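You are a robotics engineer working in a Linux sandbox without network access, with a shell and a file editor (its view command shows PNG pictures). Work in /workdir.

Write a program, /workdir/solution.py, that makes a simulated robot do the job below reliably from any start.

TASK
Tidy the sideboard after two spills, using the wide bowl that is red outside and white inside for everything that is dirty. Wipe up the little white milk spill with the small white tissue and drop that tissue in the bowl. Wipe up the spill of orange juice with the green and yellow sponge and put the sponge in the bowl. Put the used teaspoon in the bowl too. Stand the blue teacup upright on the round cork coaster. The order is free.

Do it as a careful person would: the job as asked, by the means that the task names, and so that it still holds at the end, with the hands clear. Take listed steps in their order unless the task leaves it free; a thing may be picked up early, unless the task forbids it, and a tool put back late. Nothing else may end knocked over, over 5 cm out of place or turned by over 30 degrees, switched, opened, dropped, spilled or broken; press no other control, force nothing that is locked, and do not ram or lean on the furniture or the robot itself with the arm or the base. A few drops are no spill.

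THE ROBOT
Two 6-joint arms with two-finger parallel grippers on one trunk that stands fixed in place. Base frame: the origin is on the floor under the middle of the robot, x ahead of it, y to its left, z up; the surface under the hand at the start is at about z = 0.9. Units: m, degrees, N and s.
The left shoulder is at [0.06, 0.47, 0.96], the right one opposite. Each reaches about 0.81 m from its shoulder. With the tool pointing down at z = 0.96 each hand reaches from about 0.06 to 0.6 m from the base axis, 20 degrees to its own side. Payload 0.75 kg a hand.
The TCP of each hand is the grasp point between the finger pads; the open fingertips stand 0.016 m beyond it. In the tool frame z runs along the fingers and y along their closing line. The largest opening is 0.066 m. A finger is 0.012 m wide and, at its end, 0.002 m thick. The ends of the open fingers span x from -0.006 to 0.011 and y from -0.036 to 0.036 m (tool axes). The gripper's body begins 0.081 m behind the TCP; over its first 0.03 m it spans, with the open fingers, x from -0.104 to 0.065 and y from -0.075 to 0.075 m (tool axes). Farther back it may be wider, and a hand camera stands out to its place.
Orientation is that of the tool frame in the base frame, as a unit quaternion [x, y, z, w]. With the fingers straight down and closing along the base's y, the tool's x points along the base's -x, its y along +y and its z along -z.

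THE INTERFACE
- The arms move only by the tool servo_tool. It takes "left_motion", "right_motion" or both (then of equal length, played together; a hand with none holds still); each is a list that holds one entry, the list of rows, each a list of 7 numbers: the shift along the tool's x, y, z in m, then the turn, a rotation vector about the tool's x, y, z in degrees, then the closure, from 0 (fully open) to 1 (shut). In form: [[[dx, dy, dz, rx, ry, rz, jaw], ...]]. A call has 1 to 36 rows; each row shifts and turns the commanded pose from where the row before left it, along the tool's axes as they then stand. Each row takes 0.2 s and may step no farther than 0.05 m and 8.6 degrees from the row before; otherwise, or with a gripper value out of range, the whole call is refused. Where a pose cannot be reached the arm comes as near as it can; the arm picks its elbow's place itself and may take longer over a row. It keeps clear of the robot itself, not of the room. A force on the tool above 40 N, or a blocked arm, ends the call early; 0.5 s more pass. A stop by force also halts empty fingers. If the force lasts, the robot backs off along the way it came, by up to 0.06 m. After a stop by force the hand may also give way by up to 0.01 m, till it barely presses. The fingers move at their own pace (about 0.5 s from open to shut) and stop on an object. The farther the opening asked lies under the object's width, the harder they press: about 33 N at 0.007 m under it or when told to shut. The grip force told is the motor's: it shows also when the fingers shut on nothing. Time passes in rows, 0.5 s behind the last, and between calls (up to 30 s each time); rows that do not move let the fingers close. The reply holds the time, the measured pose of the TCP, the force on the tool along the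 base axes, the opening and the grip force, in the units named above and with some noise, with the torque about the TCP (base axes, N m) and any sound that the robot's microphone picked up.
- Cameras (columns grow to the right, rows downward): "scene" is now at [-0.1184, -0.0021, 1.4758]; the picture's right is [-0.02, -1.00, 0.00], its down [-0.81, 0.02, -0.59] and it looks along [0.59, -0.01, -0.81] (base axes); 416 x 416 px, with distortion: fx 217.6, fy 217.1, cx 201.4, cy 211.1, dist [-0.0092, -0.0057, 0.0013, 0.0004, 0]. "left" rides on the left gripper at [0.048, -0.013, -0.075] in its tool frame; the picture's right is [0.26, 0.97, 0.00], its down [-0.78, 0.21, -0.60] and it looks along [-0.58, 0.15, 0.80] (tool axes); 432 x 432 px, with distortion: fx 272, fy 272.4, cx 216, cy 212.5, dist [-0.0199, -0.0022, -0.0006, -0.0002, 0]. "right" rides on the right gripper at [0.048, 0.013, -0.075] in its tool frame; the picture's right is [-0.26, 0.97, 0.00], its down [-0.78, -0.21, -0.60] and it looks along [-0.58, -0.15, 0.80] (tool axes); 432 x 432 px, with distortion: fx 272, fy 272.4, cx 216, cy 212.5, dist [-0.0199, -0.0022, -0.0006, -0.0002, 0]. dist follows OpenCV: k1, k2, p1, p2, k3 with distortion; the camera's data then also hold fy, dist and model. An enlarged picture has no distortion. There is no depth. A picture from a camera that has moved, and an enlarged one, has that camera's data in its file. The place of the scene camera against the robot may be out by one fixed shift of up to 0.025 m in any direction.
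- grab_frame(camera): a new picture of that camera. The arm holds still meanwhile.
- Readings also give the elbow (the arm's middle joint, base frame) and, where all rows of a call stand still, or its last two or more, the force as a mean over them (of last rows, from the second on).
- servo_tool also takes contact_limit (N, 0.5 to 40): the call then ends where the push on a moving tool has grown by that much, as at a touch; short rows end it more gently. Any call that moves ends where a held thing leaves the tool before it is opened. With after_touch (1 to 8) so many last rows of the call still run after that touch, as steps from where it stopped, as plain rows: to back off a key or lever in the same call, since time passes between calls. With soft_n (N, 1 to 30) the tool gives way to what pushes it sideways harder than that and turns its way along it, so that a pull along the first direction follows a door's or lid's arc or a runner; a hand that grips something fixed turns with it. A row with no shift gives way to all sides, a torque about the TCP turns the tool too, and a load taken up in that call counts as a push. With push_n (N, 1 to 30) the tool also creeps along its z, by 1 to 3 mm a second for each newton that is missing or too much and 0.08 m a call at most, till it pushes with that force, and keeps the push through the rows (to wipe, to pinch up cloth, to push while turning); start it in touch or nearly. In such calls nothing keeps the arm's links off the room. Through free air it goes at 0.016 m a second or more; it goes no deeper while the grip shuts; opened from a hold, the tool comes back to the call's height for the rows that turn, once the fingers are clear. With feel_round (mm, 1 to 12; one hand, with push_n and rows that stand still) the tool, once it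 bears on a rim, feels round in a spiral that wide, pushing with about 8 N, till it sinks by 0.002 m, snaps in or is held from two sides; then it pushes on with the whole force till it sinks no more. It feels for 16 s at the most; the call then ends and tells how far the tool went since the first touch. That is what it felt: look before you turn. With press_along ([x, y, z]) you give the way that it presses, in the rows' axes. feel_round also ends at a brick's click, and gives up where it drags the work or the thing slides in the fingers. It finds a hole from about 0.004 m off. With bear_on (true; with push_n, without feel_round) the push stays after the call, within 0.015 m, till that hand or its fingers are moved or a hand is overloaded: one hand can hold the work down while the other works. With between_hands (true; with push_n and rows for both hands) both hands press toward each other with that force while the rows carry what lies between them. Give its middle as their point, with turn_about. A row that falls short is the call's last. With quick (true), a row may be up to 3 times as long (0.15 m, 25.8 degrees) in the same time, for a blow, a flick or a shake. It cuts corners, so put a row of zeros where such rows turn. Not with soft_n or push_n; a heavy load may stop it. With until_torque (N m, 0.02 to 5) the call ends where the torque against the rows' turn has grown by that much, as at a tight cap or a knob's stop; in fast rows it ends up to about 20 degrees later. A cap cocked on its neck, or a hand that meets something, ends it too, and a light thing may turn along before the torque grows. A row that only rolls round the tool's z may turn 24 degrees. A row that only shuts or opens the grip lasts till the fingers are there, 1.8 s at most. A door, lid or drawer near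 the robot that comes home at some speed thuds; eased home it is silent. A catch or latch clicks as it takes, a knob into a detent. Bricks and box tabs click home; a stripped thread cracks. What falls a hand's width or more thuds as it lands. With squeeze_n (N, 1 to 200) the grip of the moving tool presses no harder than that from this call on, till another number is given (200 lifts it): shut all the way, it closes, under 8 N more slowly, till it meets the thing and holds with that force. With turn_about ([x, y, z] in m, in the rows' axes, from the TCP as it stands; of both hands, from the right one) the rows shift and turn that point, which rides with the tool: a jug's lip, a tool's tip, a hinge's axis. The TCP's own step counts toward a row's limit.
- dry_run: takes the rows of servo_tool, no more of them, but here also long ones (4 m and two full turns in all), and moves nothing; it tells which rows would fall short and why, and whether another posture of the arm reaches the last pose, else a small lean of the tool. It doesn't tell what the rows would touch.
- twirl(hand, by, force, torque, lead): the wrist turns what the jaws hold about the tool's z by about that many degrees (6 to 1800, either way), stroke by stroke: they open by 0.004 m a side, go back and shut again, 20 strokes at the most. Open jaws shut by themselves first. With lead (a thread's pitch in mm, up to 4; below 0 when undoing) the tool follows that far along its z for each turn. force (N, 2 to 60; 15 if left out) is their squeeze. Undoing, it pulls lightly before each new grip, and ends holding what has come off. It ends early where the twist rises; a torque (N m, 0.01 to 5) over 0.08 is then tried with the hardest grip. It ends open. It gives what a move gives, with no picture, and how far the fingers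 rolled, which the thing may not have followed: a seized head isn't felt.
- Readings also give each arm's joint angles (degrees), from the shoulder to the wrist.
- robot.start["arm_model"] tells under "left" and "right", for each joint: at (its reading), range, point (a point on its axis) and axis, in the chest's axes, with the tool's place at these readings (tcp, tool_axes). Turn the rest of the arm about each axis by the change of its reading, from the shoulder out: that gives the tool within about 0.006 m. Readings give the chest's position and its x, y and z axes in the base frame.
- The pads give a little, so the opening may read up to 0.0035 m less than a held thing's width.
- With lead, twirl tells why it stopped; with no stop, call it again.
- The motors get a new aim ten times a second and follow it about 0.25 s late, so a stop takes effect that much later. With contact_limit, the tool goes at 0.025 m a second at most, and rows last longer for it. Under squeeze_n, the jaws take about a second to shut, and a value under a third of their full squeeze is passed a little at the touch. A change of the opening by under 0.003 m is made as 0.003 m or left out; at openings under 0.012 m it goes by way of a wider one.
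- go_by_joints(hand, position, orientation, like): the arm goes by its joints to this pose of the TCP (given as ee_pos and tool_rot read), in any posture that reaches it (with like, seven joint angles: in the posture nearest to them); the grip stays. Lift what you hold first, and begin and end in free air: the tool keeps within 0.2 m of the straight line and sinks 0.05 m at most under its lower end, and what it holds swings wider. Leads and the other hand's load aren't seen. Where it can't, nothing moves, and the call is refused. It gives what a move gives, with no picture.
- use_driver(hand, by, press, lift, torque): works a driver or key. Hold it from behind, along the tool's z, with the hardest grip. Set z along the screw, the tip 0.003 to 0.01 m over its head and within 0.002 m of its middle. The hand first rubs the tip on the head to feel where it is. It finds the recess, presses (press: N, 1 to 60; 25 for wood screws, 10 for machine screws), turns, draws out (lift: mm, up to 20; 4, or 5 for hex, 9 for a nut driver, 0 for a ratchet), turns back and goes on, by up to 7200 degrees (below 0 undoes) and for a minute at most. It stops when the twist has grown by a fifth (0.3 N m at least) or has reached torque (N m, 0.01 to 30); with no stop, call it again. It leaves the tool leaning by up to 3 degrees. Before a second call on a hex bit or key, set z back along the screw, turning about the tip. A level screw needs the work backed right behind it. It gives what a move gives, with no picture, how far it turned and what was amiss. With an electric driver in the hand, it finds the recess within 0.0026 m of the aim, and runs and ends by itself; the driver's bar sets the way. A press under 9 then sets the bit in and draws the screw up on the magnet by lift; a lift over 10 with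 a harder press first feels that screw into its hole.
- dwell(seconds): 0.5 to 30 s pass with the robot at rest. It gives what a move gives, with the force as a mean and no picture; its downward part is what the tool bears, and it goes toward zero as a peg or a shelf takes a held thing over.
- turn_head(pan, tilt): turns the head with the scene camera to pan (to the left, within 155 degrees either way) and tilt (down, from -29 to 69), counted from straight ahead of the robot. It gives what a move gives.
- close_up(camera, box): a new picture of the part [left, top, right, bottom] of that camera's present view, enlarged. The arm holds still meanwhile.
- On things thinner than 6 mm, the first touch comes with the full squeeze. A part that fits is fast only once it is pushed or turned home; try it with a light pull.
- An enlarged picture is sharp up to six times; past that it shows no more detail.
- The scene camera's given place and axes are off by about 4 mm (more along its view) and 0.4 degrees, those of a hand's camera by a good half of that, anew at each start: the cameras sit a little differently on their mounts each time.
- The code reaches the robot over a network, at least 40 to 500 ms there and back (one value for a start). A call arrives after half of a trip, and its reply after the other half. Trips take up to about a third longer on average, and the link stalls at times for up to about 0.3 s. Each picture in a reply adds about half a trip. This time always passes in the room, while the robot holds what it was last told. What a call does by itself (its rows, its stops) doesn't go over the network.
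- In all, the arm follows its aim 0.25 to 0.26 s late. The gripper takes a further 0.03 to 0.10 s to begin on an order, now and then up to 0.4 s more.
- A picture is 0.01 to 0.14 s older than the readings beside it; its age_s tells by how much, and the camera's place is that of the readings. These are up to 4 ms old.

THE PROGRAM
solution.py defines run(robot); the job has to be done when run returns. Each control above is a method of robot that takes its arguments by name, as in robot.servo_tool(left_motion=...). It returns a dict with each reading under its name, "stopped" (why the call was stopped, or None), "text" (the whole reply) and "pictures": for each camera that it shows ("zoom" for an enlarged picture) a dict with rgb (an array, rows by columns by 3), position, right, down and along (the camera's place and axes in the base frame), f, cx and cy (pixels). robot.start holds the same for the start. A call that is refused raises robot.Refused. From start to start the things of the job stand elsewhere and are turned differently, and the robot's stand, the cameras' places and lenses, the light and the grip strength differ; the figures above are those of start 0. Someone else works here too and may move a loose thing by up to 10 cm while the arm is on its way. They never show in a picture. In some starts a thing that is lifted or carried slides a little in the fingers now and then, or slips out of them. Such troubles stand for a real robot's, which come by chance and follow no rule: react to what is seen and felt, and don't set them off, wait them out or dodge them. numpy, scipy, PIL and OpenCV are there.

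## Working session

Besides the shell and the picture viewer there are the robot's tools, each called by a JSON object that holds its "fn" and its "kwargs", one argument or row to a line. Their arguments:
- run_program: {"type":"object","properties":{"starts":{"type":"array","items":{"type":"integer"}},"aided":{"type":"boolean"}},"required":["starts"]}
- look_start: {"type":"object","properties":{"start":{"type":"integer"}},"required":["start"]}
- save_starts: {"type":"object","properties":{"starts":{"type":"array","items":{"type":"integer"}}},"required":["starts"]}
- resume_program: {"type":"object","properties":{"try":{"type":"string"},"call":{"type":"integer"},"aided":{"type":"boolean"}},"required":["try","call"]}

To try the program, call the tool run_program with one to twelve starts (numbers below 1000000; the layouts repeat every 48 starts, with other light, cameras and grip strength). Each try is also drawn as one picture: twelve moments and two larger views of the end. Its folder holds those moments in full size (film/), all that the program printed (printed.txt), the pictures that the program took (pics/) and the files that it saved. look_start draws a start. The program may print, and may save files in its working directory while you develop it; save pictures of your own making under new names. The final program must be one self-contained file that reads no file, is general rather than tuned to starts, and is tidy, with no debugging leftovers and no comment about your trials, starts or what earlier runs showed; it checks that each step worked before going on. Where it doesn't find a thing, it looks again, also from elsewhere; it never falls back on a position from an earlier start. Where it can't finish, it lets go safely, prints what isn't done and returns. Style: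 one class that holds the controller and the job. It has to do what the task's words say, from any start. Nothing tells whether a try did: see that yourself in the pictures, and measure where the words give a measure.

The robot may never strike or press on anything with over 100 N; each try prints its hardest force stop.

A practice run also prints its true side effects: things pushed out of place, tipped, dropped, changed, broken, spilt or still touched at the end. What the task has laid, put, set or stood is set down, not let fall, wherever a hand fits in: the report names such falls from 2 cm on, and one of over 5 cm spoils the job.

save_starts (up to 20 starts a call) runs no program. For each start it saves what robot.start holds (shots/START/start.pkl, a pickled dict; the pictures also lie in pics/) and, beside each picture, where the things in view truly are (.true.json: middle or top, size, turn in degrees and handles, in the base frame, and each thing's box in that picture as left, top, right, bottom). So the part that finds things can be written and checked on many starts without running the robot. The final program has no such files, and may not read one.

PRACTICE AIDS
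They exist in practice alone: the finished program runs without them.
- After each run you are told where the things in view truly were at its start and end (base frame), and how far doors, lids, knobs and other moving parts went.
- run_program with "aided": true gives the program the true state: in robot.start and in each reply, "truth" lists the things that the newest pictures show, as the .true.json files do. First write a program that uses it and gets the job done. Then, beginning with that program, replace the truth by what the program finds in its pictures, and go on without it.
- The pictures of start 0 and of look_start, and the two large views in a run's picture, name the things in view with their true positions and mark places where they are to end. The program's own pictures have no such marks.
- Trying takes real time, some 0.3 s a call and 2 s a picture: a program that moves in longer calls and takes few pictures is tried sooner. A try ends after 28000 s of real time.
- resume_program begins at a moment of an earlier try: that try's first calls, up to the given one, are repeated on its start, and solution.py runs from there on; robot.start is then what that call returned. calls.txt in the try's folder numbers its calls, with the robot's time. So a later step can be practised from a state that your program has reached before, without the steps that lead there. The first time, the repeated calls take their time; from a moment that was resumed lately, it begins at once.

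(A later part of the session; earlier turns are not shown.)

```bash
            self.lead[side] = np.clip(self.lead[side] + miss, -LEAD_LIMIT, LEAD_LIMIT)
            self.follow(side, [pose])

    def line(self, side, goal, pace=0.015):
        self.sweep(side, [self.pose(side), goal], pace)

    def travel(self, side, goal, ignore=()):
        opening = max(self.state[side + "_opening"], SPAN * (1 - self.jaw[side]))
        stops = self.route(side, goal, opening, ignore)
        self.lead[side] = np.zeros(6)
        self.sweep(side, self.path(side, stops, 12), 0.025 if self.load[side] else 0.04)

    def descend(self, side, goal, feel=0.0):
        """Comes straight down to the goal, or up to feel further, and stops where it meets something."""
        self.settle(side, self.shifted(goal, (self.pose(side)[2] - goal[2]) * UP), (1, 1, 0), 1)
        height = min(0.018 + feel / 2, self.pose(side)[2] - goal[2])
        self.line(side, self.shifted(goal, height * UP), 0.01)
        self.settle(side, self.shifted(goal, height * UP), tries=1)
        lag = self.miss(side, self.shifted(goal, height * UP))[2]
        while self.pose(side)[2] > goal[2] - feel + 0.001:
            height -= min(0.005, self.pose(side)[2] - goal[2] + feel + 0.001)
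            self.lead[side][:2] += 0.5 * self.miss(side, goal)[:2]
            self.follow(side, [self.shifted(goal, height * UP)])
            if lag - self.miss(side, self.shifted(goal, height * UP))[2] > 0.006:
                self.lead[side][2] -= self.pose(side)[2] - goal[2] - height - 0.004
                self.follow(side, [self.shifted(goal, (self.pose(side)[2] - goal[2]) * UP)])
                return True
        return False

    def grip(self, side, jaw, **options):
        self.jaw[side] = jaw
        self.call("servo_tool", **{side + "_motion": [[[0, 0, 0, 0, 0, 0, jaw]] * 4]}, **options)

    def holds(self, side, name):
        return self.state[side + "_opening"] > HELD_OPENING[name]

    def lift(self, side, height):
        """Raises the tool, and draws it back where the arm is at full stretch."""
        now = self.pose(side)
        back = -self.toward(self.bearing(side, now))
        ways = np.array([self.shifted(now, height * UP + k * back) for k in (0, 0.02, 0.04, 0.07)])
        load = self.load[side]
        strain = self.strain(side, ways, self.state[side + "_opening"], load, ("cup", "handle", "coaster"))
        self.lead[side] = np.r_[self.lead[side][:2], 0.005, self.lead[side][3:]]
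        self.sweep(side, [now, self.shifted(now, 0.4 * height * UP), ways[(strain + np.arange(4)).argmin()]], 0.012)

    def rest(self, side):
        if np.linalg.norm(self.miss(side, REST[side])[:3]) > 0.04:
            self.travel(side, REST[side])

'''
open('src/b_arm.py','w').write(s)
s=open('src/a_head.py').read()
s=s.replace("JUG_RADIUS, JUG_REACH",'''# The bowl's wall from foot to rim (out, up), and the radius and height of the other things.
BOWL_WALL = np.array([0.065, 0.077])
BULK = {"cup": (0.044, 0.065), "coaster": (0.05, 0.006), "sponge": (0.052, 0.032),
        "tissue": (0.05, 0.012), "spoon": (0.05, 0.012)}
JUG_RADIUS, JUG_REACH''').replace("# The jaws hold","LEAD_LIMIT = np.repeat([0.035, 5 * DEG], 3)\n# The jaws hold")
open('src/a_head.py','w').write(s)
s=open('src/c_vision.py').read()
s=s.replace('''                "brown": red > 1.35 * blue + 2}''','''                "brown": red > 1.35 * blue + 2,
                "board": red > 3 * blue}''').replace("(edge[:, 0] < self.back)","(edge[:, 0] < self.back + 0.04)")
s=s.replace('''        self.errors = {camera: values[slot[camera]] for camera in self.errors}
        return values, slot
''','''        self.errors = {camera: values[slot[camera]] for camera in self.errors}
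        for s in sightings:
            s.spot = values[slot[s.mark]]
''').replace("def calibrate(self, sightings):","def calibrate(self):").replace("        views = list({id","        sightings = self.sightings\n        views = list({id")
s=s.replace("for s in reversed(sightings)}","for s in sightings[::-1]}")
open('src/c_vision.py','w').write(s)
s=open('src/d_things.py').read()
s=s.replace('steel = ~(view.masks["brown"]','steel = ~(view.masks["board"]').replace("np.linspace(1.03, 1.15, 9)","np.linspace(1.04, 1.2, 9)")
s=s.replace("if np.ptp(angles[run]) > 3.5 * DEG:","if np.ptp(angles[run]) > 3.5 * DEG:")
a=s.index("    def find_handle")
s=s[:a]+'''    def find_handle(self, view):
        """The direction of the cup's handle, if blue shows beside its body; else None."""
        centre = self.things["cup"][:2]
        blue = view.masks["blue"] & ~self.silhouette(view, "cup", 0.008)
        offsets = self.places(self.chart(view, blue, TABLE + 0.047) > 0.5) - centre
        offsets = offsets[np.linalg.norm(offsets, axis=1) < 0.085]
        return np.arctan2(*offsets.mean(0)[::-1]) if len(offsets) > 8 else None
'''
open('src/d_things.py','w').write(s)
EOF
cat > src/e_look.py <<'EOF'

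    # ------------------------------------------------------------------ looking

    def scene_view(self):
        """Three enlarged pictures of the head camera, joined to one strip across the sideboard."""
        tiles = [self.call("close_up", camera="scene", box=[left, self.strip, left + 140, self.strip + 140])
                 ["pictures"]["zoom"] for left in (0, 138, 276)]
        height, width = tiles[0]["rgb"].shape[:2]
        strip = np.zeros((height, 3 * width - 12, 3), np.uint8)
        for tile in tiles:
            shift = np.float32([[1, 0, tiles[0]["cx"] - tile["cx"]], [0, 1, tiles[0]["cy"] - tile["cy"]]])
            cv2.warpAffine(tile["rgb"], shift, strip.shape[1::-1], strip, cv2.INTER_LINEAR, cv2.BORDER_TRANSPARENT)
        return self.view_of(dict(tiles[0], rgb=strip), "scene")

    def hand_view(self, side):
        self.call("dwell", seconds=0.5)
        return self.view_of(self.call("grab_frame", camera=side)["pictures"][side], side)

    def aim_head(self, pan):
        self.call("turn_head", pan=float(pan), tilt=45)
        self.call("dwell", seconds=1)
        self.strip = int(self.call("grab_frame", camera="scene")["pictures"]["scene"]["cy"]) - 58

    def survey(self):
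        """Looks with the head camera and notes where the things are now."""
        self.scene = self.scene_view()
        self.take_in(self.scene)

    def take_in(self, view):
        """Notes the things that a view shows, and keeps the outlines that help to calibrate."""
        carried = {load.name for load in self.load.values() if load}
        self.seen = set()
        for name in set(SHAPES) - carried - self.done:
            sighting = self.sight(view, name)
            if not sighting:
                continue
            self.seen.add(name)
            moved = np.linalg.norm(sighting.spot[:2] - self.things.get(name, np.full(2, np.inf))[:2])
            self.things[name] = sighting.spot
            if name == "cup" and (moved > 0.006 or len(self.handles) != 1):
                self.note_handle(view)
            if view.camera == "scene" and name not in self.handled and (moved > 0.003 or name not in self.marks):
                sighting.mark = self.marks[name] = "%s %d" % (name, len(self.sightings))
                self.sightings.append(sighting)
        shown = self.open_table(view)
        whites = [patch for patch in self.patches(view, "white", shown) if patch.crisp > 0.55]
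        tissue = next((p for p in whites if p.radius > 0.02 and p.area > 0.002 and p.mottle > 0.02), None)
        if tissue and "tissue" not in carried and (tissue.whole > 0.55 or "tissue" not in self.things):
            self.things["tissue"] = np.r_[tissue.middle, 0]
            self.seen.add("tissue")
        for name, patches in (("milk", whites), ("juice", self.patches(view, "orange", shown))):
            flat = [p for p in patches if p is not tissue and p.radius > 0.009 and p.mottle < 0.045 and p.whole > 0.5]
            if flat and name not in self.done and (name not in self.spills or flat[0].area > self.spills[name].area):
                self.spills[name] = flat[0]
        if "spoon" not in carried | self.done:
            spoon = self.find_spoon(view, shown)
            if spoon and spoon[1] > 0.25:
                self.things["spoon"] = spoon[0]
                self.seen.add("spoon")

    def note_handle(self, view):
        """Where the handle doesn't show, it is before or behind the cup."""
        handle = self.find_handle(view)
        behind = np.arctan2(*(self.things["cup"][:2] - self.camera_pose(view)[0][:2])[::-1])
        self.handles = [behind, behind + np.pi] if handle is None else [handle]

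    def compare(self, side):
        """Adds what a hand camera shows of the things just surveyed to the calibration."""
        view = self.hand_view(side)
        for name in self.seen & set(self.marks) - self.handled:
            sighting = self.sight(view, name)
            if sighting and np.linalg.norm(sighting.spot[:2] - self.things[name][:2]) < 0.06:
                sighting.mark = self.marks[name]
                self.sightings.append(sighting)
        self.calibrate()
        self.take_in(self.scene)
        return view

    def viewpoint(self, side, target, heading, distance):
        """The easiest pose near that heading from which the hand camera sees the target."""
        angles = self.leaning_out(side, target, heading + np.arange(-30, 31, 15) * DEG, np.arange(0, 46, 9) * DEG)
        poses = np.concatenate([self.placing([0.048 - 0.5 * far, 0, 0.86 * far - 0.075], target, angles)
                                for far in (distance, distance - 0.04)])
        cost = (self.strain(side, poses, SPAN, margin=0.05) + 10 * np.abs(poses[:, 3] - heading)
                + 400 * np.maximum(TABLE + 0.16 - poses[:, 2], 0))
        return poses[cost.argmin()] if cost.min() < TOO_TIGHT else None

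    def prepare(self):
        """Clears the view, finds the things and calibrates both arms."""
        for side in SHOULDER:
            self.jaw[side] = 0.0
            now = self.pose(side)
            inward = np.r_[SHOULDER[side][:2] + 0.22 * self.toward(self.bearing(side, now))[:2], 1.17, now[3:]]
            self.sweep(side, self.path(side, [now, inward, REST[side]], 12), 0.04)
        pan = 0.0
        for turn in (0, 20, -20):
            self.aim_head(turn)
            view = self.scene_view()
            self.map_room(view)
            bowl = self.sight(view, "bowl")
            if bowl:
                pan = np.arctan2(bowl.spot[1], 0.6) / DEG
                break
        self.aim_head(pan)
        first = self.scene_view()
        self.map_room(first)
        self.scene = first
        self.take_in(first)
        for side in SHOULDER:
            self.align(side)
            self.rest(side)
        self.map_room(first)
        self.spills.clear()
        self.survey()

    def align(self, side):
        """Shows the hand camera the nearest known things from several sides."""
        names = sorted(self.marks, key=lambda name: np.linalg.norm(self.things[name][:2] - SHOULDER[side][:2]))
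        for name, swing, distance in zip(names[:2] * 2, (0, 25, -45, -25), (0.3, 0.38, 0.36, 0.3)):
            target = np.r_[self.things[name][:2], TABLE + 0.03]
            turn = swing * DEG * np.sign(SHOULDER[side][1])
            pose = self.viewpoint(side, target, self.bearing(side, target) - turn, distance)
            if pose is not None:
                self.travel(side, pose)
                self.survey()
                self.compare(side)

    def locate(self, name):
        """Finds a thing or a spill: from the head, then with the arms away, then from the hands."""
        def found():
            return name in self.seen or name in self.spills

        self.survey()
        if not found():
            for side in SHOULDER:
                if not self.load[side]:
                    self.rest(side)
            self.survey()
        places = [(self.back - 0.13, y) for y in (0.0, 0.15, -0.15, 0.3, -0.3)] + [(self.front + 0.12, y) for y in (0.3, -0.3)]
        for x, y in places:
            side = "left" if y >= 0 else "right"
            pose = self.viewpoint(side, np.array([x, y, TABLE]), self.bearing(side, [x, y]), 0.34)
            if not found() and pose is not None and not any(self.load.values()):
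                self.use(side)
                self.grip(side, 0.0)
                self.travel(side, pose)
                self.take_in(self.hand_view(side))
        if not found():
            raise RuntimeError("the %s was not found" % name)

    def use(self, side):
        """Gets the other arm out of the way."""
        self.rest("right" if side == "left" else "left")
EOF
cat > src/f_job.py <<'EOF'

    # ------------------------------------------------------------------ taking and putting

    def grasp_strain(self, side, poses, opening, ignore, load=None):
        """The strain at each pose and on the way down to it, with a small price on leaning."""
        return (np.maximum(self.strain(side, poses, opening, load, ignore),
                           self.strain(side, self.shifted(poses, 0.045 * UP), opening, load, ignore))
                + 4 * (poses[:, 4:] ** 2).sum(1))

    def hover(self, side, pose, height):
        """A place over the pose, drawn back toward the shoulder as far as the reach needs."""
        back = -self.toward(self.bearing(side, pose))
        ways = np.array([self.shifted(pose, height * UP + k * back) for k in (0, 0.02, 0.04, 0.07)])
        return ways[(self.strain(side, ways, SPAN / 2, self.load[side]) + np.arange(4)).argmin()]

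    def reach_for(self, name, plan):
        """Goes over a thing by the grasp that plan gives, and plans anew if the thing has moved."""
        self.locate(name)
        for _ in range(4):
            spot, grasp = self.things[name], plan()
            if grasp.cost > TOO_TIGHT:
                raise RuntimeError("the %s is out of reach" % name)
            self.use(grasp.side)
            self.jaw[grasp.side] = 0.0
            self.travel(grasp.side, self.hover(grasp.side, grasp.pose, 0.11))
            self.survey()
            if name not in self.seen:
                self.locate(name)
            view = self.compare(grasp.side)
            if name == "cup" and len(self.handles) != 1:
                self.note_handle(view)
            if np.linalg.norm(self.things[name][:2] - spot[:2]) < 0.02:
                again = plan()
                if again.side == grasp.side and again.cost < TOO_TIGHT:
                    self.handled.add(name)
                    self.jaw[grasp.side] = 1 - again.opening / SPAN
                    self.travel(grasp.side, self.shifted(again.pose, 0.05 * UP), (name, "handle"))
                    return again
        raise RuntimeError("the %s doesn't stay in place" % name)

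    def take(self, side, name, squeeze, balls):
        """Shuts the jaws on a thing and lifts it; balls cover it, in the base frame."""
        self.grip(side, 1.0, squeeze_n=squeeze)
        self.grip(side, 1.0)
        if not self.holds(side, name):
            raise RuntimeError("the jaws shut beside the %s" % name)
        now = self.pose(side)
        balls = np.array(balls, float)
        balls[:, :3] = self.frame(now).inv().apply(balls[:, :3] - now[:3])
        self.load[side] = SimpleNamespace(name=name, balls=balls, pose=now)
        del self.things[name]
        self.lift(side, 0.05)

    def let_go(self, side, opening, away=None):
        """Opens the jaws and leaves upward, or first by the given shift."""
        self.load[side] = None
        self.grip(side, 1 - opening / SPAN, squeeze_n=200)
        if away is not None:
            self.line(side, self.shifted(self.pose(side), away), 0.008)
        self.lift(side, 0.09)

    def over_bowl(self, side, plan, height):
        """Carries the load over the bowl to the pose that plan gives, wherever the bowl is by then."""
        for _ in range(4):
            bowl = self.things["bowl"]
            pose, cost = plan()
            if cost > TOO_TIGHT:
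                raise RuntimeError("the bowl is out of reach")
            self.travel(side, self.hover(side, pose, height))
            self.survey()
            if np.linalg.norm(self.things["bowl"][:2] - bowl[:2]) < 0.008:
                self.line(side, self.shifted(pose, 0.5 * height * UP))
                return pose
        raise RuntimeError("the bowl doesn't stay in place")

    def in_bowl(self, mask):
        """The area of the bowl's inside that this mask covers in the head camera's view."""
        points = self.places(self.chart(self.scene, mask & ~self.scene.hidden, SHAPES["bowl"][1]) > 0.5)
        return (np.linalg.norm(points - self.things["bowl"][:2], axis=1) < 0.086).sum() * CELL ** 2

    def stand_back(self, side):
        self.rest(side)
        self.survey()

    # ------------------------------------------------------------------ the spoon

    def spoon_into_bowl(self, side, end, lean):
        """The best pose to lay the spoon head down in the bowl; end is 1 with its head forward."""
        headings, slopes = np.array(list(product(np.arange(0, 360, 15) * DEG, np.array([28, 20, 10, 0]) * DEG))).T
        middles = (np.r_[self.things["bowl"][:2], TABLE + 0.062]
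                   - end * np.c_[np.cos(headings), np.sin(headings), 0 * headings] * np.sin(slopes)[:, None] * 0.06)
        middles[:, 2] += 0.02 * (1 - slopes / slopes.max())
        poses = np.c_[middles, headings, 0 * headings, lean - end * slopes]
        cost = self.grasp_strain(side, poses, 0.02, ()) + 25 * (slopes.max() - slopes)
        return poses[cost.argmin()], cost.min()

    def spoon_grasp(self):
        x, y, yaw = self.things["spoon"]
        options = []
        for side, end, lean in product(SHOULDER, (1, -1), np.arange(-20, 51, 10) * DEG):
            skews = np.arange(-40, 41, 10) * DEG
            angles = np.c_[yaw + (end < 0) * np.pi + skews, 0 * skews, 0 * skews + lean]
            poses = self.placing([0, 0, FINGERTIP - 0.003], [x, y, TABLE + 0.003 + 0.007 * abs(np.sin(lean))], angles)
            cost = (self.grasp_strain(side, poses, 0.045, ("spoon",)) + 40 * skews ** 2
                    + self.spoon_into_bowl(side, end, lean)[1])
            options.append(SimpleNamespace(side=side, end=end, opening=0.045, pose=poses[cost.argmin()], cost=cost.min()))
        return min(options, key=lambda option: option.cost)

    def clear_spoon(self):
        grasp = self.reach_for("spoon", self.spoon_grasp)
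        side, along = grasp.side, self.toward(grasp.pose[3])
        self.descend(side, grasp.pose, feel=0.012)
        middle = np.r_[self.pose(side)[:2], TABLE + 0.008]
        self.take(side, "spoon", 200, [[*middle + k * along, 0.014] for k in (-0.06, -0.03, 0.03, 0.06)])
        pose = self.over_bowl(side, lambda: self.spoon_into_bowl(side, grasp.end, grasp.pose[5]), 0.11)
        self.descend(side, pose)
        self.let_go(side, 0.022)
        self.stand_back(side)
        if "spoon" in self.seen or self.in_bowl(~self.scene.masks["white"]) < 1e-4:
            raise RuntimeError("the spoon is not in the bowl")
        self.done.add("spoon")

    # ------------------------------------------------------------------ wiping

    def lanes(self, points, heading, pitch, run_out):
        """The corners of a zigzag over the points, with its strokes along the heading."""
        axes = np.array([self.toward(heading)[:2], self.toward(heading + np.pi / 2)[:2]])
        low, high = (points @ axes.T).min(0), (points @ axes.T).max(0)
        count = int((high[1] - low[1]) / pitch) + 1
        offsets = (low[1] + high[1]) / 2 + pitch * (np.arange(count) - (count - 1) / 2)
        ends = [low[0] - run_out, high[0] + run_out]
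        return np.array([[end, offset] for k, offset in enumerate(offsets) for end in ends[::(-1) ** k]]) @ axes

    def strokes(self, side, points, pad, angles, opening, load, pitch, run_out):
        """The easiest zigzag of the pad, a point of the tool, over the points; and its strain."""
        best = None
        for heading in self.bearing(side, points.mean(0)) + np.array([90, 0, 45, 135]) * DEG:
            corners = self.lanes(points, heading, pitch, run_out)
            poses = np.array([self.placing(pad, np.r_[corner, TABLE], angles) for corner in corners])
            cost = self.grasp_strain(side, poses.reshape(-1, 6), opening, (), load).reshape(len(corners), -1).max(0)
            if best is None or cost.min() < best[1] - 2:
                best = poses[:, cost.argmin()], cost.min()
        return best

    def residue(self, name):
        """The places near a spill where the head camera still sees its colour."""
        spill, view = self.spills[name], self.scene
        rgb = cv2.GaussianBlur(self.chart(view, view.rgb, TABLE), (0, 0), 0.8)
        ground = cv2.medianBlur(np.uint8(np.clip(rgb, 0, 255)), 81).astype(np.float32)
        tint = spill.colour - ground
        share = ((rgb - ground) * tint).sum(2) / ((tint ** 2).sum(2) + 1)
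        off = np.linalg.norm(rgb - ground - share[..., None] * tint, axis=2) / (np.linalg.norm(tint, axis=2) + 1)
        points = self.places((share > 0.5) & (off < 0.25) & self.open_table(view) & ~spill.glare)
        return points[np.linalg.norm(points - spill.middle, axis=1) < 0.1]

    def wipe(self, side, name, plan, touch):
        """Wipes a spill with what the hand holds until none of it is left."""
        points = self.spills[name].points
        for _ in range(5):
            poses, cost = plan(points)
            if cost > TOO_TIGHT:
                raise RuntimeError("the %s is out of reach" % name)
            self.travel(side, self.shifted(poses[0], 0.05 * UP))
            self.descend(side, poses[0], feel=0.012 * touch)
            poses = self.shifted(poses, (self.pose(side)[2] - poses[0, 2] - 0.006) * touch * UP)
            for pose in [*poses[1:], *poses[-2::-1]]:
                self.line(side, pose, 0.01)
                self.settle(side, pose, (0, 0, 1 - touch), 1)
            self.lift(side, 0.06)
            self.step_aside(side, self.spills[name].middle)
            self.call("dwell", seconds=6)
            self.survey()
            points = self.residue(name)
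            if len(points) * CELL ** 2 < 2e-5:
                self.done.add(name)
                return
        raise RuntimeError("some %s is left" % name)

    def step_aside(self, side, place):
        """Moves the hand low and not far, to where the head camera sees the place."""
        now = self.pose(side)
        poses = np.array([self.shifted(now, far * self.toward(way) + rise * UP) for far, way, rise
                          in product((0.13, 0.17), np.arange(0, 360, 20) * DEG, (0, 0.04, 0.09))])
        centres, radii = self.balls(side, poses, 0.01, self.load[side])
        sight = self.camera_pose(self.scene)[0] - np.r_[place, TABLE]
        apart = np.linalg.norm(np.cross(centres - np.r_[place, TABLE], sight / np.linalg.norm(sight)), axis=2)
        cost = (self.strain(side, poses, 0.01, self.load[side], margin=0.03) + 60 * (poses[:, 2] - now[2])
                + 1000 * np.maximum(0.085 - (apart - radii).min(1), 0) + 600 * np.maximum(self.front + 0.09 - poses[:, 0], 0))
        self.travel(side, poses[cost.argmin()])

    # ------------------------------------------------------------------ the tissue and the milk

    def tissue_strokes(self, side, points):
        middle = points.mean(0)
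        headings = self.bearing(side, middle) + np.array([0, -30, 30, -60, 60, -90, 90]) * DEG
        angles = self.leaning_out(side, middle, headings, np.arange(0, 56, 5) * DEG)
        return self.strokes(side, points, [0, 0, FINGERTIP + 0.002], angles, 0.002, None, 0.016, 0.02)

    def tissue_into_bowl(self, side):
        bowl = np.r_[self.things["bowl"][:2], TABLE + 0.075]
        angles = self.leaning_out(side, bowl, np.arange(0, 360, 20) * DEG, np.arange(0, 61, 5) * DEG)
        poses = self.placing([0, 0, FINGERTIP + 0.01], bowl, angles)
        cost = self.grasp_strain(side, poses, 0.04, ()) + np.abs(self.wrap(poses[:, 3] - self.bearing(side, bowl)))
        return poses[cost.argmin()], cost.min()

    def tissue_grasp(self):
        options = []
        for side in SHOULDER:
            angles = np.array(list(product(np.arange(0, 360, 15) * DEG, [0], np.arange(0, 46, 5) * DEG)))
            poses = self.placing([0, 0, FINGERTIP], np.r_[self.things["tissue"][:2], TABLE], angles)
            poses[:, 2] += 0.007 * np.sin(poses[:, 5])
            cost = (self.grasp_strain(side, poses, 0.05, ("tissue",)) + self.tissue_into_bowl(side)[1]
                    + np.abs(self.wrap(poses[:, 3] - self.bearing(side, poses))))
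            if "milk" in self.spills and "milk" not in self.done:
                spot = self.things.pop("tissue")
                cost += self.tissue_strokes(side, self.spills["milk"].points)[1]
                self.things["tissue"] = spot
            options.append(SimpleNamespace(side=side, opening=0.05, pose=poses[cost.argmin()], cost=cost.min()))
        return min(options, key=lambda option: option.cost)

    def clear_milk(self):
        grasp = self.reach_for("tissue", self.tissue_grasp)
        side = grasp.side
        self.descend(side, grasp.pose, feel=0.012)
        self.take(side, "tissue", 200, [[*self.things["tissue"][:2], TABLE - 0.01, 0.04]])
        if "milk" not in self.done:
            self.locate("milk")
            self.wipe(side, "milk", lambda points: self.tissue_strokes(side, points), touch=True)
        pose = self.over_bowl(side, lambda: self.tissue_into_bowl(side), 0.1)
        self.line(side, pose)
        self.let_go(side, 0.05)
        self.stand_back(side)
        if "tissue" in self.seen:
            raise RuntimeError("the tissue is not in the bowl")
        self.done.add("tissue")

    # ------------------------------------------------------------------ the sponge and the juice

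    def sponge_grasp(self):
        """The sponge is as wide as the jaws, so they slide over a corner and pinch that."""
        x, y, yaw = self.things["sponge"]
        options = []
        for side, a, b, end, lean in product(SHOULDER, (1, -1), (1, -1), (1, -1), np.arange(0, 31, 10) * DEG):
            long, short = a * self.toward(yaw), b * self.toward(yaw + np.pi / 2)
            out = (long + short) / np.sqrt(2)
            corner = np.array([x, y, TABLE + 0.005 + 0.007 * np.sin(lean)]) + 0.048 * long + 0.0325 * short
            heading = np.arctan2(out[1], out[0]) + (end > 0) * np.pi
            pose = self.placing([0, 0, 0], corner - 0.003 * out + FINGERTIP * np.cos(lean) * UP, [heading, 0, lean])[0]
            cost = self.grasp_strain(side, np.array([pose, self.shifted(pose, -0.031 * out)]), SPAN, ("sponge",)).max()
            wet = [np.linalg.norm(s.points - pose[:2], axis=1).min() for n, s in self.spills.items() if n not in self.done]
            cost += (30 * lean + 150 * max(0.05 - min(wet, default=1), 0) + 300 * max(self.front + 0.04 - pose[0], 0)
                     + 2 * (end < 0) + 30 * np.linalg.norm(self.things["bowl"][:2] - SHOULDER[side][:2]))
            options.append(SimpleNamespace(side=side, end=end, out=out, opening=SPAN, pose=pose, cost=cost))
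        return min(options, key=lambda option: option.cost)

    def sponge_into_bowl(self, side, end):
        load = self.load[side]
        headings, dips = np.array(list(product(np.arange(0, 360, 15) * DEG, np.arange(0, 46, 7.5) * DEG))).T
        angles = np.c_[headings, 0 * headings, load.pose[5] - end * dips]
        poses = self.placing(load.balls[0, :3], np.r_[self.things["bowl"][:2], TABLE + 0.064], angles)
        cost = self.grasp_strain(side, poses, 0.04, ()) + 20 * (dips - 15 * DEG) ** 2
        return poses[cost.argmin()], cost.min()

    def clear_juice(self):
        grasp = self.reach_for("sponge", self.sponge_grasp)
        side, inside = grasp.side, self.shifted(grasp.pose, -0.031 * grasp.out)
        self.descend(side, grasp.pose)
        self.line(side, inside, 0.006)
        self.settle(side, inside)
        self.take(side, "sponge", 200, [[*self.things["sponge"][:2], TABLE + 0.016, 0.045]])
        load = self.load[side]
        if "juice" not in self.done:
            self.locate("juice")
            angles = np.array([[h, 0, load.pose[5] - grasp.end * 15 * DEG] for h in np.arange(0, 360, 15) * DEG])
            pad = load.balls[0, :3] + self.frame(load.pose).inv().apply(-0.0125 * UP)
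            self.wipe(side, "juice", lambda points: self.strokes(side, points, pad, angles, 0.01, load, 0.035, 0.015), touch=False)
        pose = self.over_bowl(side, lambda: self.sponge_into_bowl(side, grasp.end), 0.09)
        self.descend(side, pose)
        self.let_go(side, SPAN, 0.02 * UP - 0.015 * grasp.end * self.toward(pose[3]))
        self.stand_back(side)
        if self.in_bowl(self.scene.masks["green"] | self.scene.masks["yellow"]) < 0.003:
            raise RuntimeError("the sponge is not in the bowl")
        self.things.pop("sponge", None)
        self.done.add("sponge")

    # ------------------------------------------------------------------ the cup

    def rim_poses(self, side, place, hand, lean, headings):
        """Poses that pinch the rim of a cup at this place, with the cup to the tool's left (1) or right."""
        across = np.c_[-np.sin(headings), np.cos(headings), 0 * headings]
        points = np.r_[place[:2], place[2] + 0.05] - hand * 0.04 * across
        return np.c_[points, headings, 0 * headings + hand * 8 * DEG, 0 * headings + lean]

    def rim_choice(self, side, place, hand, lean, ignore):
        poses = self.rim_poses(side, place, hand, lean, self.bearing(side, place) + np.arange(-120, 121, 12) * DEG)
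        cost = self.grasp_strain(side, poses, 0.04, ignore) + 10 * lean ** 2
        cost += np.abs(self.wrap(poses[:, 3] - self.bearing(side, place)))
        return poses[cost.argmin()], cost.min()

    def cup_place(self):
        on_coaster = np.linalg.norm(self.things["cup"][:2] - self.things["coaster"][:2]) < 0.04
        return np.r_[self.things["cup"][:2], TABLE + 0.006 * on_coaster]

    def cup_grasp(self):
        """The grasp that brings the cup to the coaster, or to a free spot for the other arm."""
        grips = list(product(SHOULDER, (1, -1), np.arange(0, 51, 10) * DEG))
        coaster = np.r_[self.things["coaster"][:2], TABLE + 0.006]
        picks = {grip: self.rim_choice(grip[0], self.cup_place(), *grip[1:], ("cup", "coaster")) for grip in grips}
        away = ("cup", "handle", "coaster")
        puts = {grip: self.rim_choice(grip[0], coaster, *grip[1:], away)[1] for grip in grips}
        ways = [(picks[grip][1] + puts[grip], grip, None) for grip in grips]
        firsts = [grip for grip in grips if picks[grip][1] < TOO_TIGHT]
        seconds = [grip for grip in grips if puts[grip] < TOO_TIGHT]
        if seconds and min(way[0] for way in ways) > RELAY_PRICE:
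            for x, y in product(np.arange(self.front + 0.09, self.back - 0.07, 0.035), np.arange(-0.2, 0.21, 0.035)):
                spot = np.array([x, y, TABLE])
                if min(gap.min() for gap in self.gaps(spot + [[0, 0, 0.01], [0, 0, 0.055]], 0.045, ("cup", "handle"))) > 0.02:
                    there = {grip: self.rim_choice(grip[0], spot, *grip[1:], away)[1] for grip in set(firsts + seconds)}
                    onward = RELAY_PRICE + min(there[grip] + puts[grip] for grip in seconds)
                    ways += [(picks[grip][1] + there[grip] + onward, grip, spot) for grip in firsts]
        cost, grip, relay = min(ways, key=lambda way: way[0])
        return SimpleNamespace(side=grip[0], hand=grip[1], relay=relay, opening=0.04, pose=picks[grip][0],
                               cost=cost if relay is None else cost / 2)

    def move_cup(self):
        """Takes the cup by its rim and stands it on the coaster, or on the way to it."""
        grasp = self.reach_for("cup", self.cup_grasp)
        side, centre = grasp.side, self.cup_place()
        self.descend(side, grasp.pose)
        balls = [[*centre + 0.035 * UP, 0.04]] + [[*centre + 0.045 * UP + 0.057 * self.toward(h), 0.014] for h in self.handles]
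        self.take(side, "cup", 25, balls)
        for _ in range(4):
            place = np.r_[self.things["coaster"][:2], TABLE + 0.006] if grasp.relay is None else grasp.relay
            pose = self.rim_choice(side, place, grasp.hand, grasp.pose[5], ("coaster",))[0]
            self.travel(side, self.shifted(pose, 0.04 * UP), ("coaster",))
            self.survey()
            if grasp.relay is not None or np.linalg.norm(self.things["coaster"][:2] - place[:2]) < 0.015:
                break
        self.descend(side, pose, feel=0.02)
        self.things["cup"] = place * [1, 1, 0]
        self.handles = []
        self.let_go(side, 0.04)
        self.stand_back(side)

    def stand_cup(self):
        self.locate("coaster")
        for _ in range(4):
            self.locate("cup")
            if np.linalg.norm(self.things["cup"][:2] - self.things["coaster"][:2]) < 0.018:
                self.done.add("cup")
                return
            self.move_cup()
        raise RuntimeError("the cup is not on the coaster")

    # ------------------------------------------------------------------ the job

    def recover(self):
        """Puts down what a hand still holds and takes both arms away."""
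        for side in SHOULDER:
            load = self.load[side]
            if load:
                self.load[side] = None
            self.lift(side, 0.03) if self.pose(side)[2] < TABLE + 0.1 else None
            self.grip(side, 0.4, squeeze_n=200)
            if self.pose(side)[2] < TABLE + 0.15:
                self.lift(side, 0.09)
            self.rest(side)

    def run(self):
        steps = {"spoon": self.clear_spoon, "tissue": self.clear_milk, "sponge": self.clear_juice, "cup": self.stand_cup}
        troubles = {}
        self.prepare()
        for _ in range(2):
            for name, step in steps.items():
                for _ in range(3):
                    if name not in self.done:
                        try:
                            step()
                        except RuntimeError as trouble:
                            troubles[name] = trouble
                            self.recover()
        for name in steps:
            if name not in self.done:
                print("Not done: the %s, as %s." % (name, troubles[name]))


def run(robot):
    SideboardJob(robot).run()
EOF
python - <<'EOF'
s=open('src/a_head.py').read()
s=s.replace("TOO_TIGHT = 60","TOO_TIGHT = 60\n# The strain that is accepted to spare the cup a stop on its way.\nRELAY_PRICE = 22").replace("self.handles, self.scene = [], None","self.handles, self.scene, self.strip = [], None, 0")
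open('src/a_head.py','w').write(s)
s=open('src/d_things.py').read()
s=s.replace('''        light = self.chart(view, view.rgb.mean(2), TABLE)
''','''        rgb = self.chart(view, view.rgb, TABLE)
        light = rgb.mean(2)
''').replace('''                    crisp=1''','''                    colour=np.median(rgb[blob > 0], 0), glare=ndimage.binary_dilation(mask & (around > 0.01), iterations=4),
                    crisp=1''')
open('src/d_things.py','w').write(s)
EOF
cat > exp/dev.py <<'EOF'


# ---- development tracing (not part of the final program)
import pickle, time, traceback, functools
np.set_printoptions(suppress=True, linewidth=200, precision=3)
LOG = open('log.txt', 'w'); DUMP = []
def say(*a): print(*a, file=LOG, flush=True)
def _fmt(x):
    if isinstance(x, np.ndarray):
        if x.shape == (6,): return '[%.3f %.3f %.3f h%.0f r%.0f l%.0f]' % (*x[:3], *np.degrees(x[3:]))
        return str(x) if x.size < 8 else 'arr%s' % (x.shape,)
    if isinstance(x, SimpleNamespace): return '{%s}' % ' '.join('%s=%s' % (k, _fmt(v)) for k, v in vars(x).items() if k not in ('rgb', 'masks', 'hidden', 'lens', 'axes', 'basis', 'pivot'))
    if isinstance(x, (tuple, list)): return '(%s)' % ', '.join(map(_fmt, x))
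    if isinstance(x, float): return '%.3f' % x
    return '' if callable(x) else str(x)
def _trace(name):
    f = getattr(SideboardJob, name)
    @functools.wraps(f)
    def g(self, *a, **k):
        t = time.process_time()
        try: r = f(self, *a, **k)
        except Exception as e:
            if not getattr(e, 'told', 0): say('%6.1f #%d !! %s: %r' % (self.state['time'], self.n, name, e)); e.told = 1
            raise
        side = a[0] if a and isinstance(a[0], str) and a[0] in SHOULDER else None
        tail = ' @%s g%.4f F%s' % (_fmt(self.pose(side)), self.state[side + '_opening'], np.round(self.state[side + '_wrist_force'])) if side and name in MOVES else ''
        if name == 'survey': tail = ' '.join('%s%s' % (n, self.things[n].round(3)) for n in sorted(self.seen)) + ' ' + ' '.join('%s%s%.0f' % (n, s.middle, s.area * 1e4) for n, s in self.spills.items() if n not in self.done)
        if name == 'compare': r0 = None; tail = 'scene %s arm %s n%d' % ((self.errors['scene'] * [57, 57, 57, 1e3, 1e3, 1e3]).round(1), np.degrees(self.errors[side][:6]).round(1), len(self.sightings))
        if name == 'map_room': tail = 'front %.3f jugs %s' % (self.front, self.jugs)
        say('%6.1f #%d %s %s -> %s%s%s' % (self.state['time'], self.n, name, '' if name == 'map_room' else ' '.join(_fmt(x) for x in a), '' if r is None or name == 'compare' else _fmt(r), tail, ' cpu%.1f' % (time.process_time() - t) if time.process_time() - t > 3 else ''))
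        return r
    setattr(SideboardJob, name, g)
MOVES = 'travel descend take let_go lift step_aside line'.split()
for _n in MOVES + 'survey compare map_room reach_for over_bowl residue in_bowl clear_spoon clear_milk clear_juice stand_cup recover'.split(): _trace(_n)
_call = SideboardJob.call; SideboardJob.n = 0
def _c(self, control, **k):
    r = _call(self, control, **k); self.n += 1
    if r.get('stopped'): say('   stop:', r['stopped'], '|', [l for l in r['text'].split('\n') if 'stopped' in l])
    odd = [l for l in r['text'].split('\n') if any(w in l for w in ('sound', 'heard', 'short', 'thud'))]
    if odd: say('   text:', odd)
    return r
SideboardJob.call = _c
_view = SideboardJob.view_of
def _v(self, picture, camera):
    p = dict(picture); p['rgb'] = cv2.imencode('.png', p['rgb'])[1]
    DUMP.append(dict(n=self.n, pic=p, cam=camera, state={k: v for k, v in self.state.items() if k not in ('pictures', 'text', 'arm_model')}, errors=dict(self.errors), things=dict(self.things), done=set(self.done), load={s: l and l.name for s, l in self.load.items()}, balance=dict(self.balance)))
    return _view(self, picture, camera)
SideboardJob.view_of = _v
def run(robot):
    job = SideboardJob(robot); t = time.process_time()
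    try: job.run()
    except BaseException: say(traceback.format_exc()); raise
    finally: pickle.dump(DUMP, open('views.pkl', 'wb')); say('done', sorted(job.done), 'cpu %.0f' % (time.process_time() - t))
EOF
cat > build.sh <<'EOF'
#!/bin/sh
cd /workdir; cat src/a_head.py src/b_arm.py src/c_vision.py src/d_things.py src/e_look.py src/f_job.py > clean.py
if [ "$1" = final ]; then cp clean.py solution.py; else cat clean.py exp/dev.py $1 > solution.py; fi
python -m py_compile solution.py && (python -m pyflakes clean.py 2>/dev/null; wc -l clean.py)
EOF
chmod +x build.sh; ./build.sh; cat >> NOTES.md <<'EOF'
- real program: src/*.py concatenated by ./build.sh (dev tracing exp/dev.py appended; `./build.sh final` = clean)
EOF
```

```text
1246 clean.py
```

{"fn": "run_program", "kwargs": {
  "starts": [9],
  "aided": true
}}

```text
start 9: the program ran to its end; ended at 643 s after 409 calls; force stops 0; side effects: none; picture: runs/015_start9/film.png
truly, at the start (base frame, m): small tissue middle [0.409, -0.083, 0.905], its own corners [[0.348, -0.063, 0.9], [0.39, -0.151, 0.9], [0.475, -0.113, 0.906], [0.429, -0.017, 0.9]], 92% lying open; noodle bowl middle [0.356, 0.087, 0.942], turned -177.0 degrees; teaspoon middle [0.502, 0.252, 0.907], turned 167.0 degrees; sponge middle [0.318, 0.257, 0.916]; teacup middle [0.31, -0.232, 0.931], turned -7.0 degrees; coaster top [0.604, 0.093, 0.906], turned 22.0 degrees; purple towel middle [0.578, -0.568, 1.111], its own corners [[0.589, -0.306, 0.903], [0.48, -0.881, 0.906], [0.689, -0.922, 1.101], [0.701, -0.26, 1.101]], 24% lying open; spare vacuum jug middle [0.595, -0.405, 1.067], turned 107.0 degrees; spare vacuum jug middle [0.595, -0.58, 1.067], turned 107.0 degrees; spare vacuum jug middle [0.594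, -0.755, 1.055], turned 107.0 degrees; coaster middle [0.604, 0.093, 0.903], turned 22.0 degrees
truly, at the end (base frame, m): noodle bowl middle [0.355, 0.088, 0.942], turned -180.0 degrees; teaspoon middle [0.366, 0.098, 0.97], turned 42.0 degrees; sponge middle [0.358, 0.093, 0.948]; teacup middle [0.614, 0.095, 0.937], turned 12.0 degrees; water jug lid middle [0.552, 0.62, 1.226], turned to -0.0 degrees (shut 0.0, open 80.0); water jug middle [0.532, 0.624, 1.058], turned -11.0 degrees; purple towel middle [0.578, -0.568, 1.111], its own corners [[0.589, -0.306, 0.903], [0.48, -0.881, 0.906], [0.689, -0.922, 1.101], [0.701, -0.26, 1.101]], 24% lying open; spare vacuum jug middle [0.595, -0.58, 1.067], turned 107.0 degrees; spare vacuum jug middle [0.594, -0.755, 1.055], turned 107.0 degrees
truly, parts that move: water jug lid turns from 0 (shut) to 80 (open) degrees: -0 at the start, -0 to -0 on the way, -0 at the end; jug end drawer slides from 0 (shut) to 268 (open) mm: 0 at the start, 0 to 0 on the way, 0 at the end; centre drawer slides from 0 (shut) to 268 (open) mm: 0 at the start, 0 to 0 on the way, 0 at the end; towel end drawer slides from 0 (shut) to 268 (open) mm: 0 at the start, 0 to 0 on the way, 0 at the end
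```

```bash
cd /workdir; ls; ls runs | tail -5; ls runs/015_start9; cat runs/015_start9/printed.txt | head -50; wc -l src/*
```

```text
__pycache__
build.sh
clean.py
exp
pics
runs
shots
solution.py
src
start0
tools
view
011_start6
012_start9
013_start9
014_start9
015_start9
calls.txt
film
film.png
log.txt
pics
printed.txt
solution.py
views.pkl
   79 src/a_head.py
  276 src/b_arm.py
  248 src/c_vision.py
  102 src/d_things.py
  153 src/e_look.py
  388 src/f_job.py
 1246 total
```

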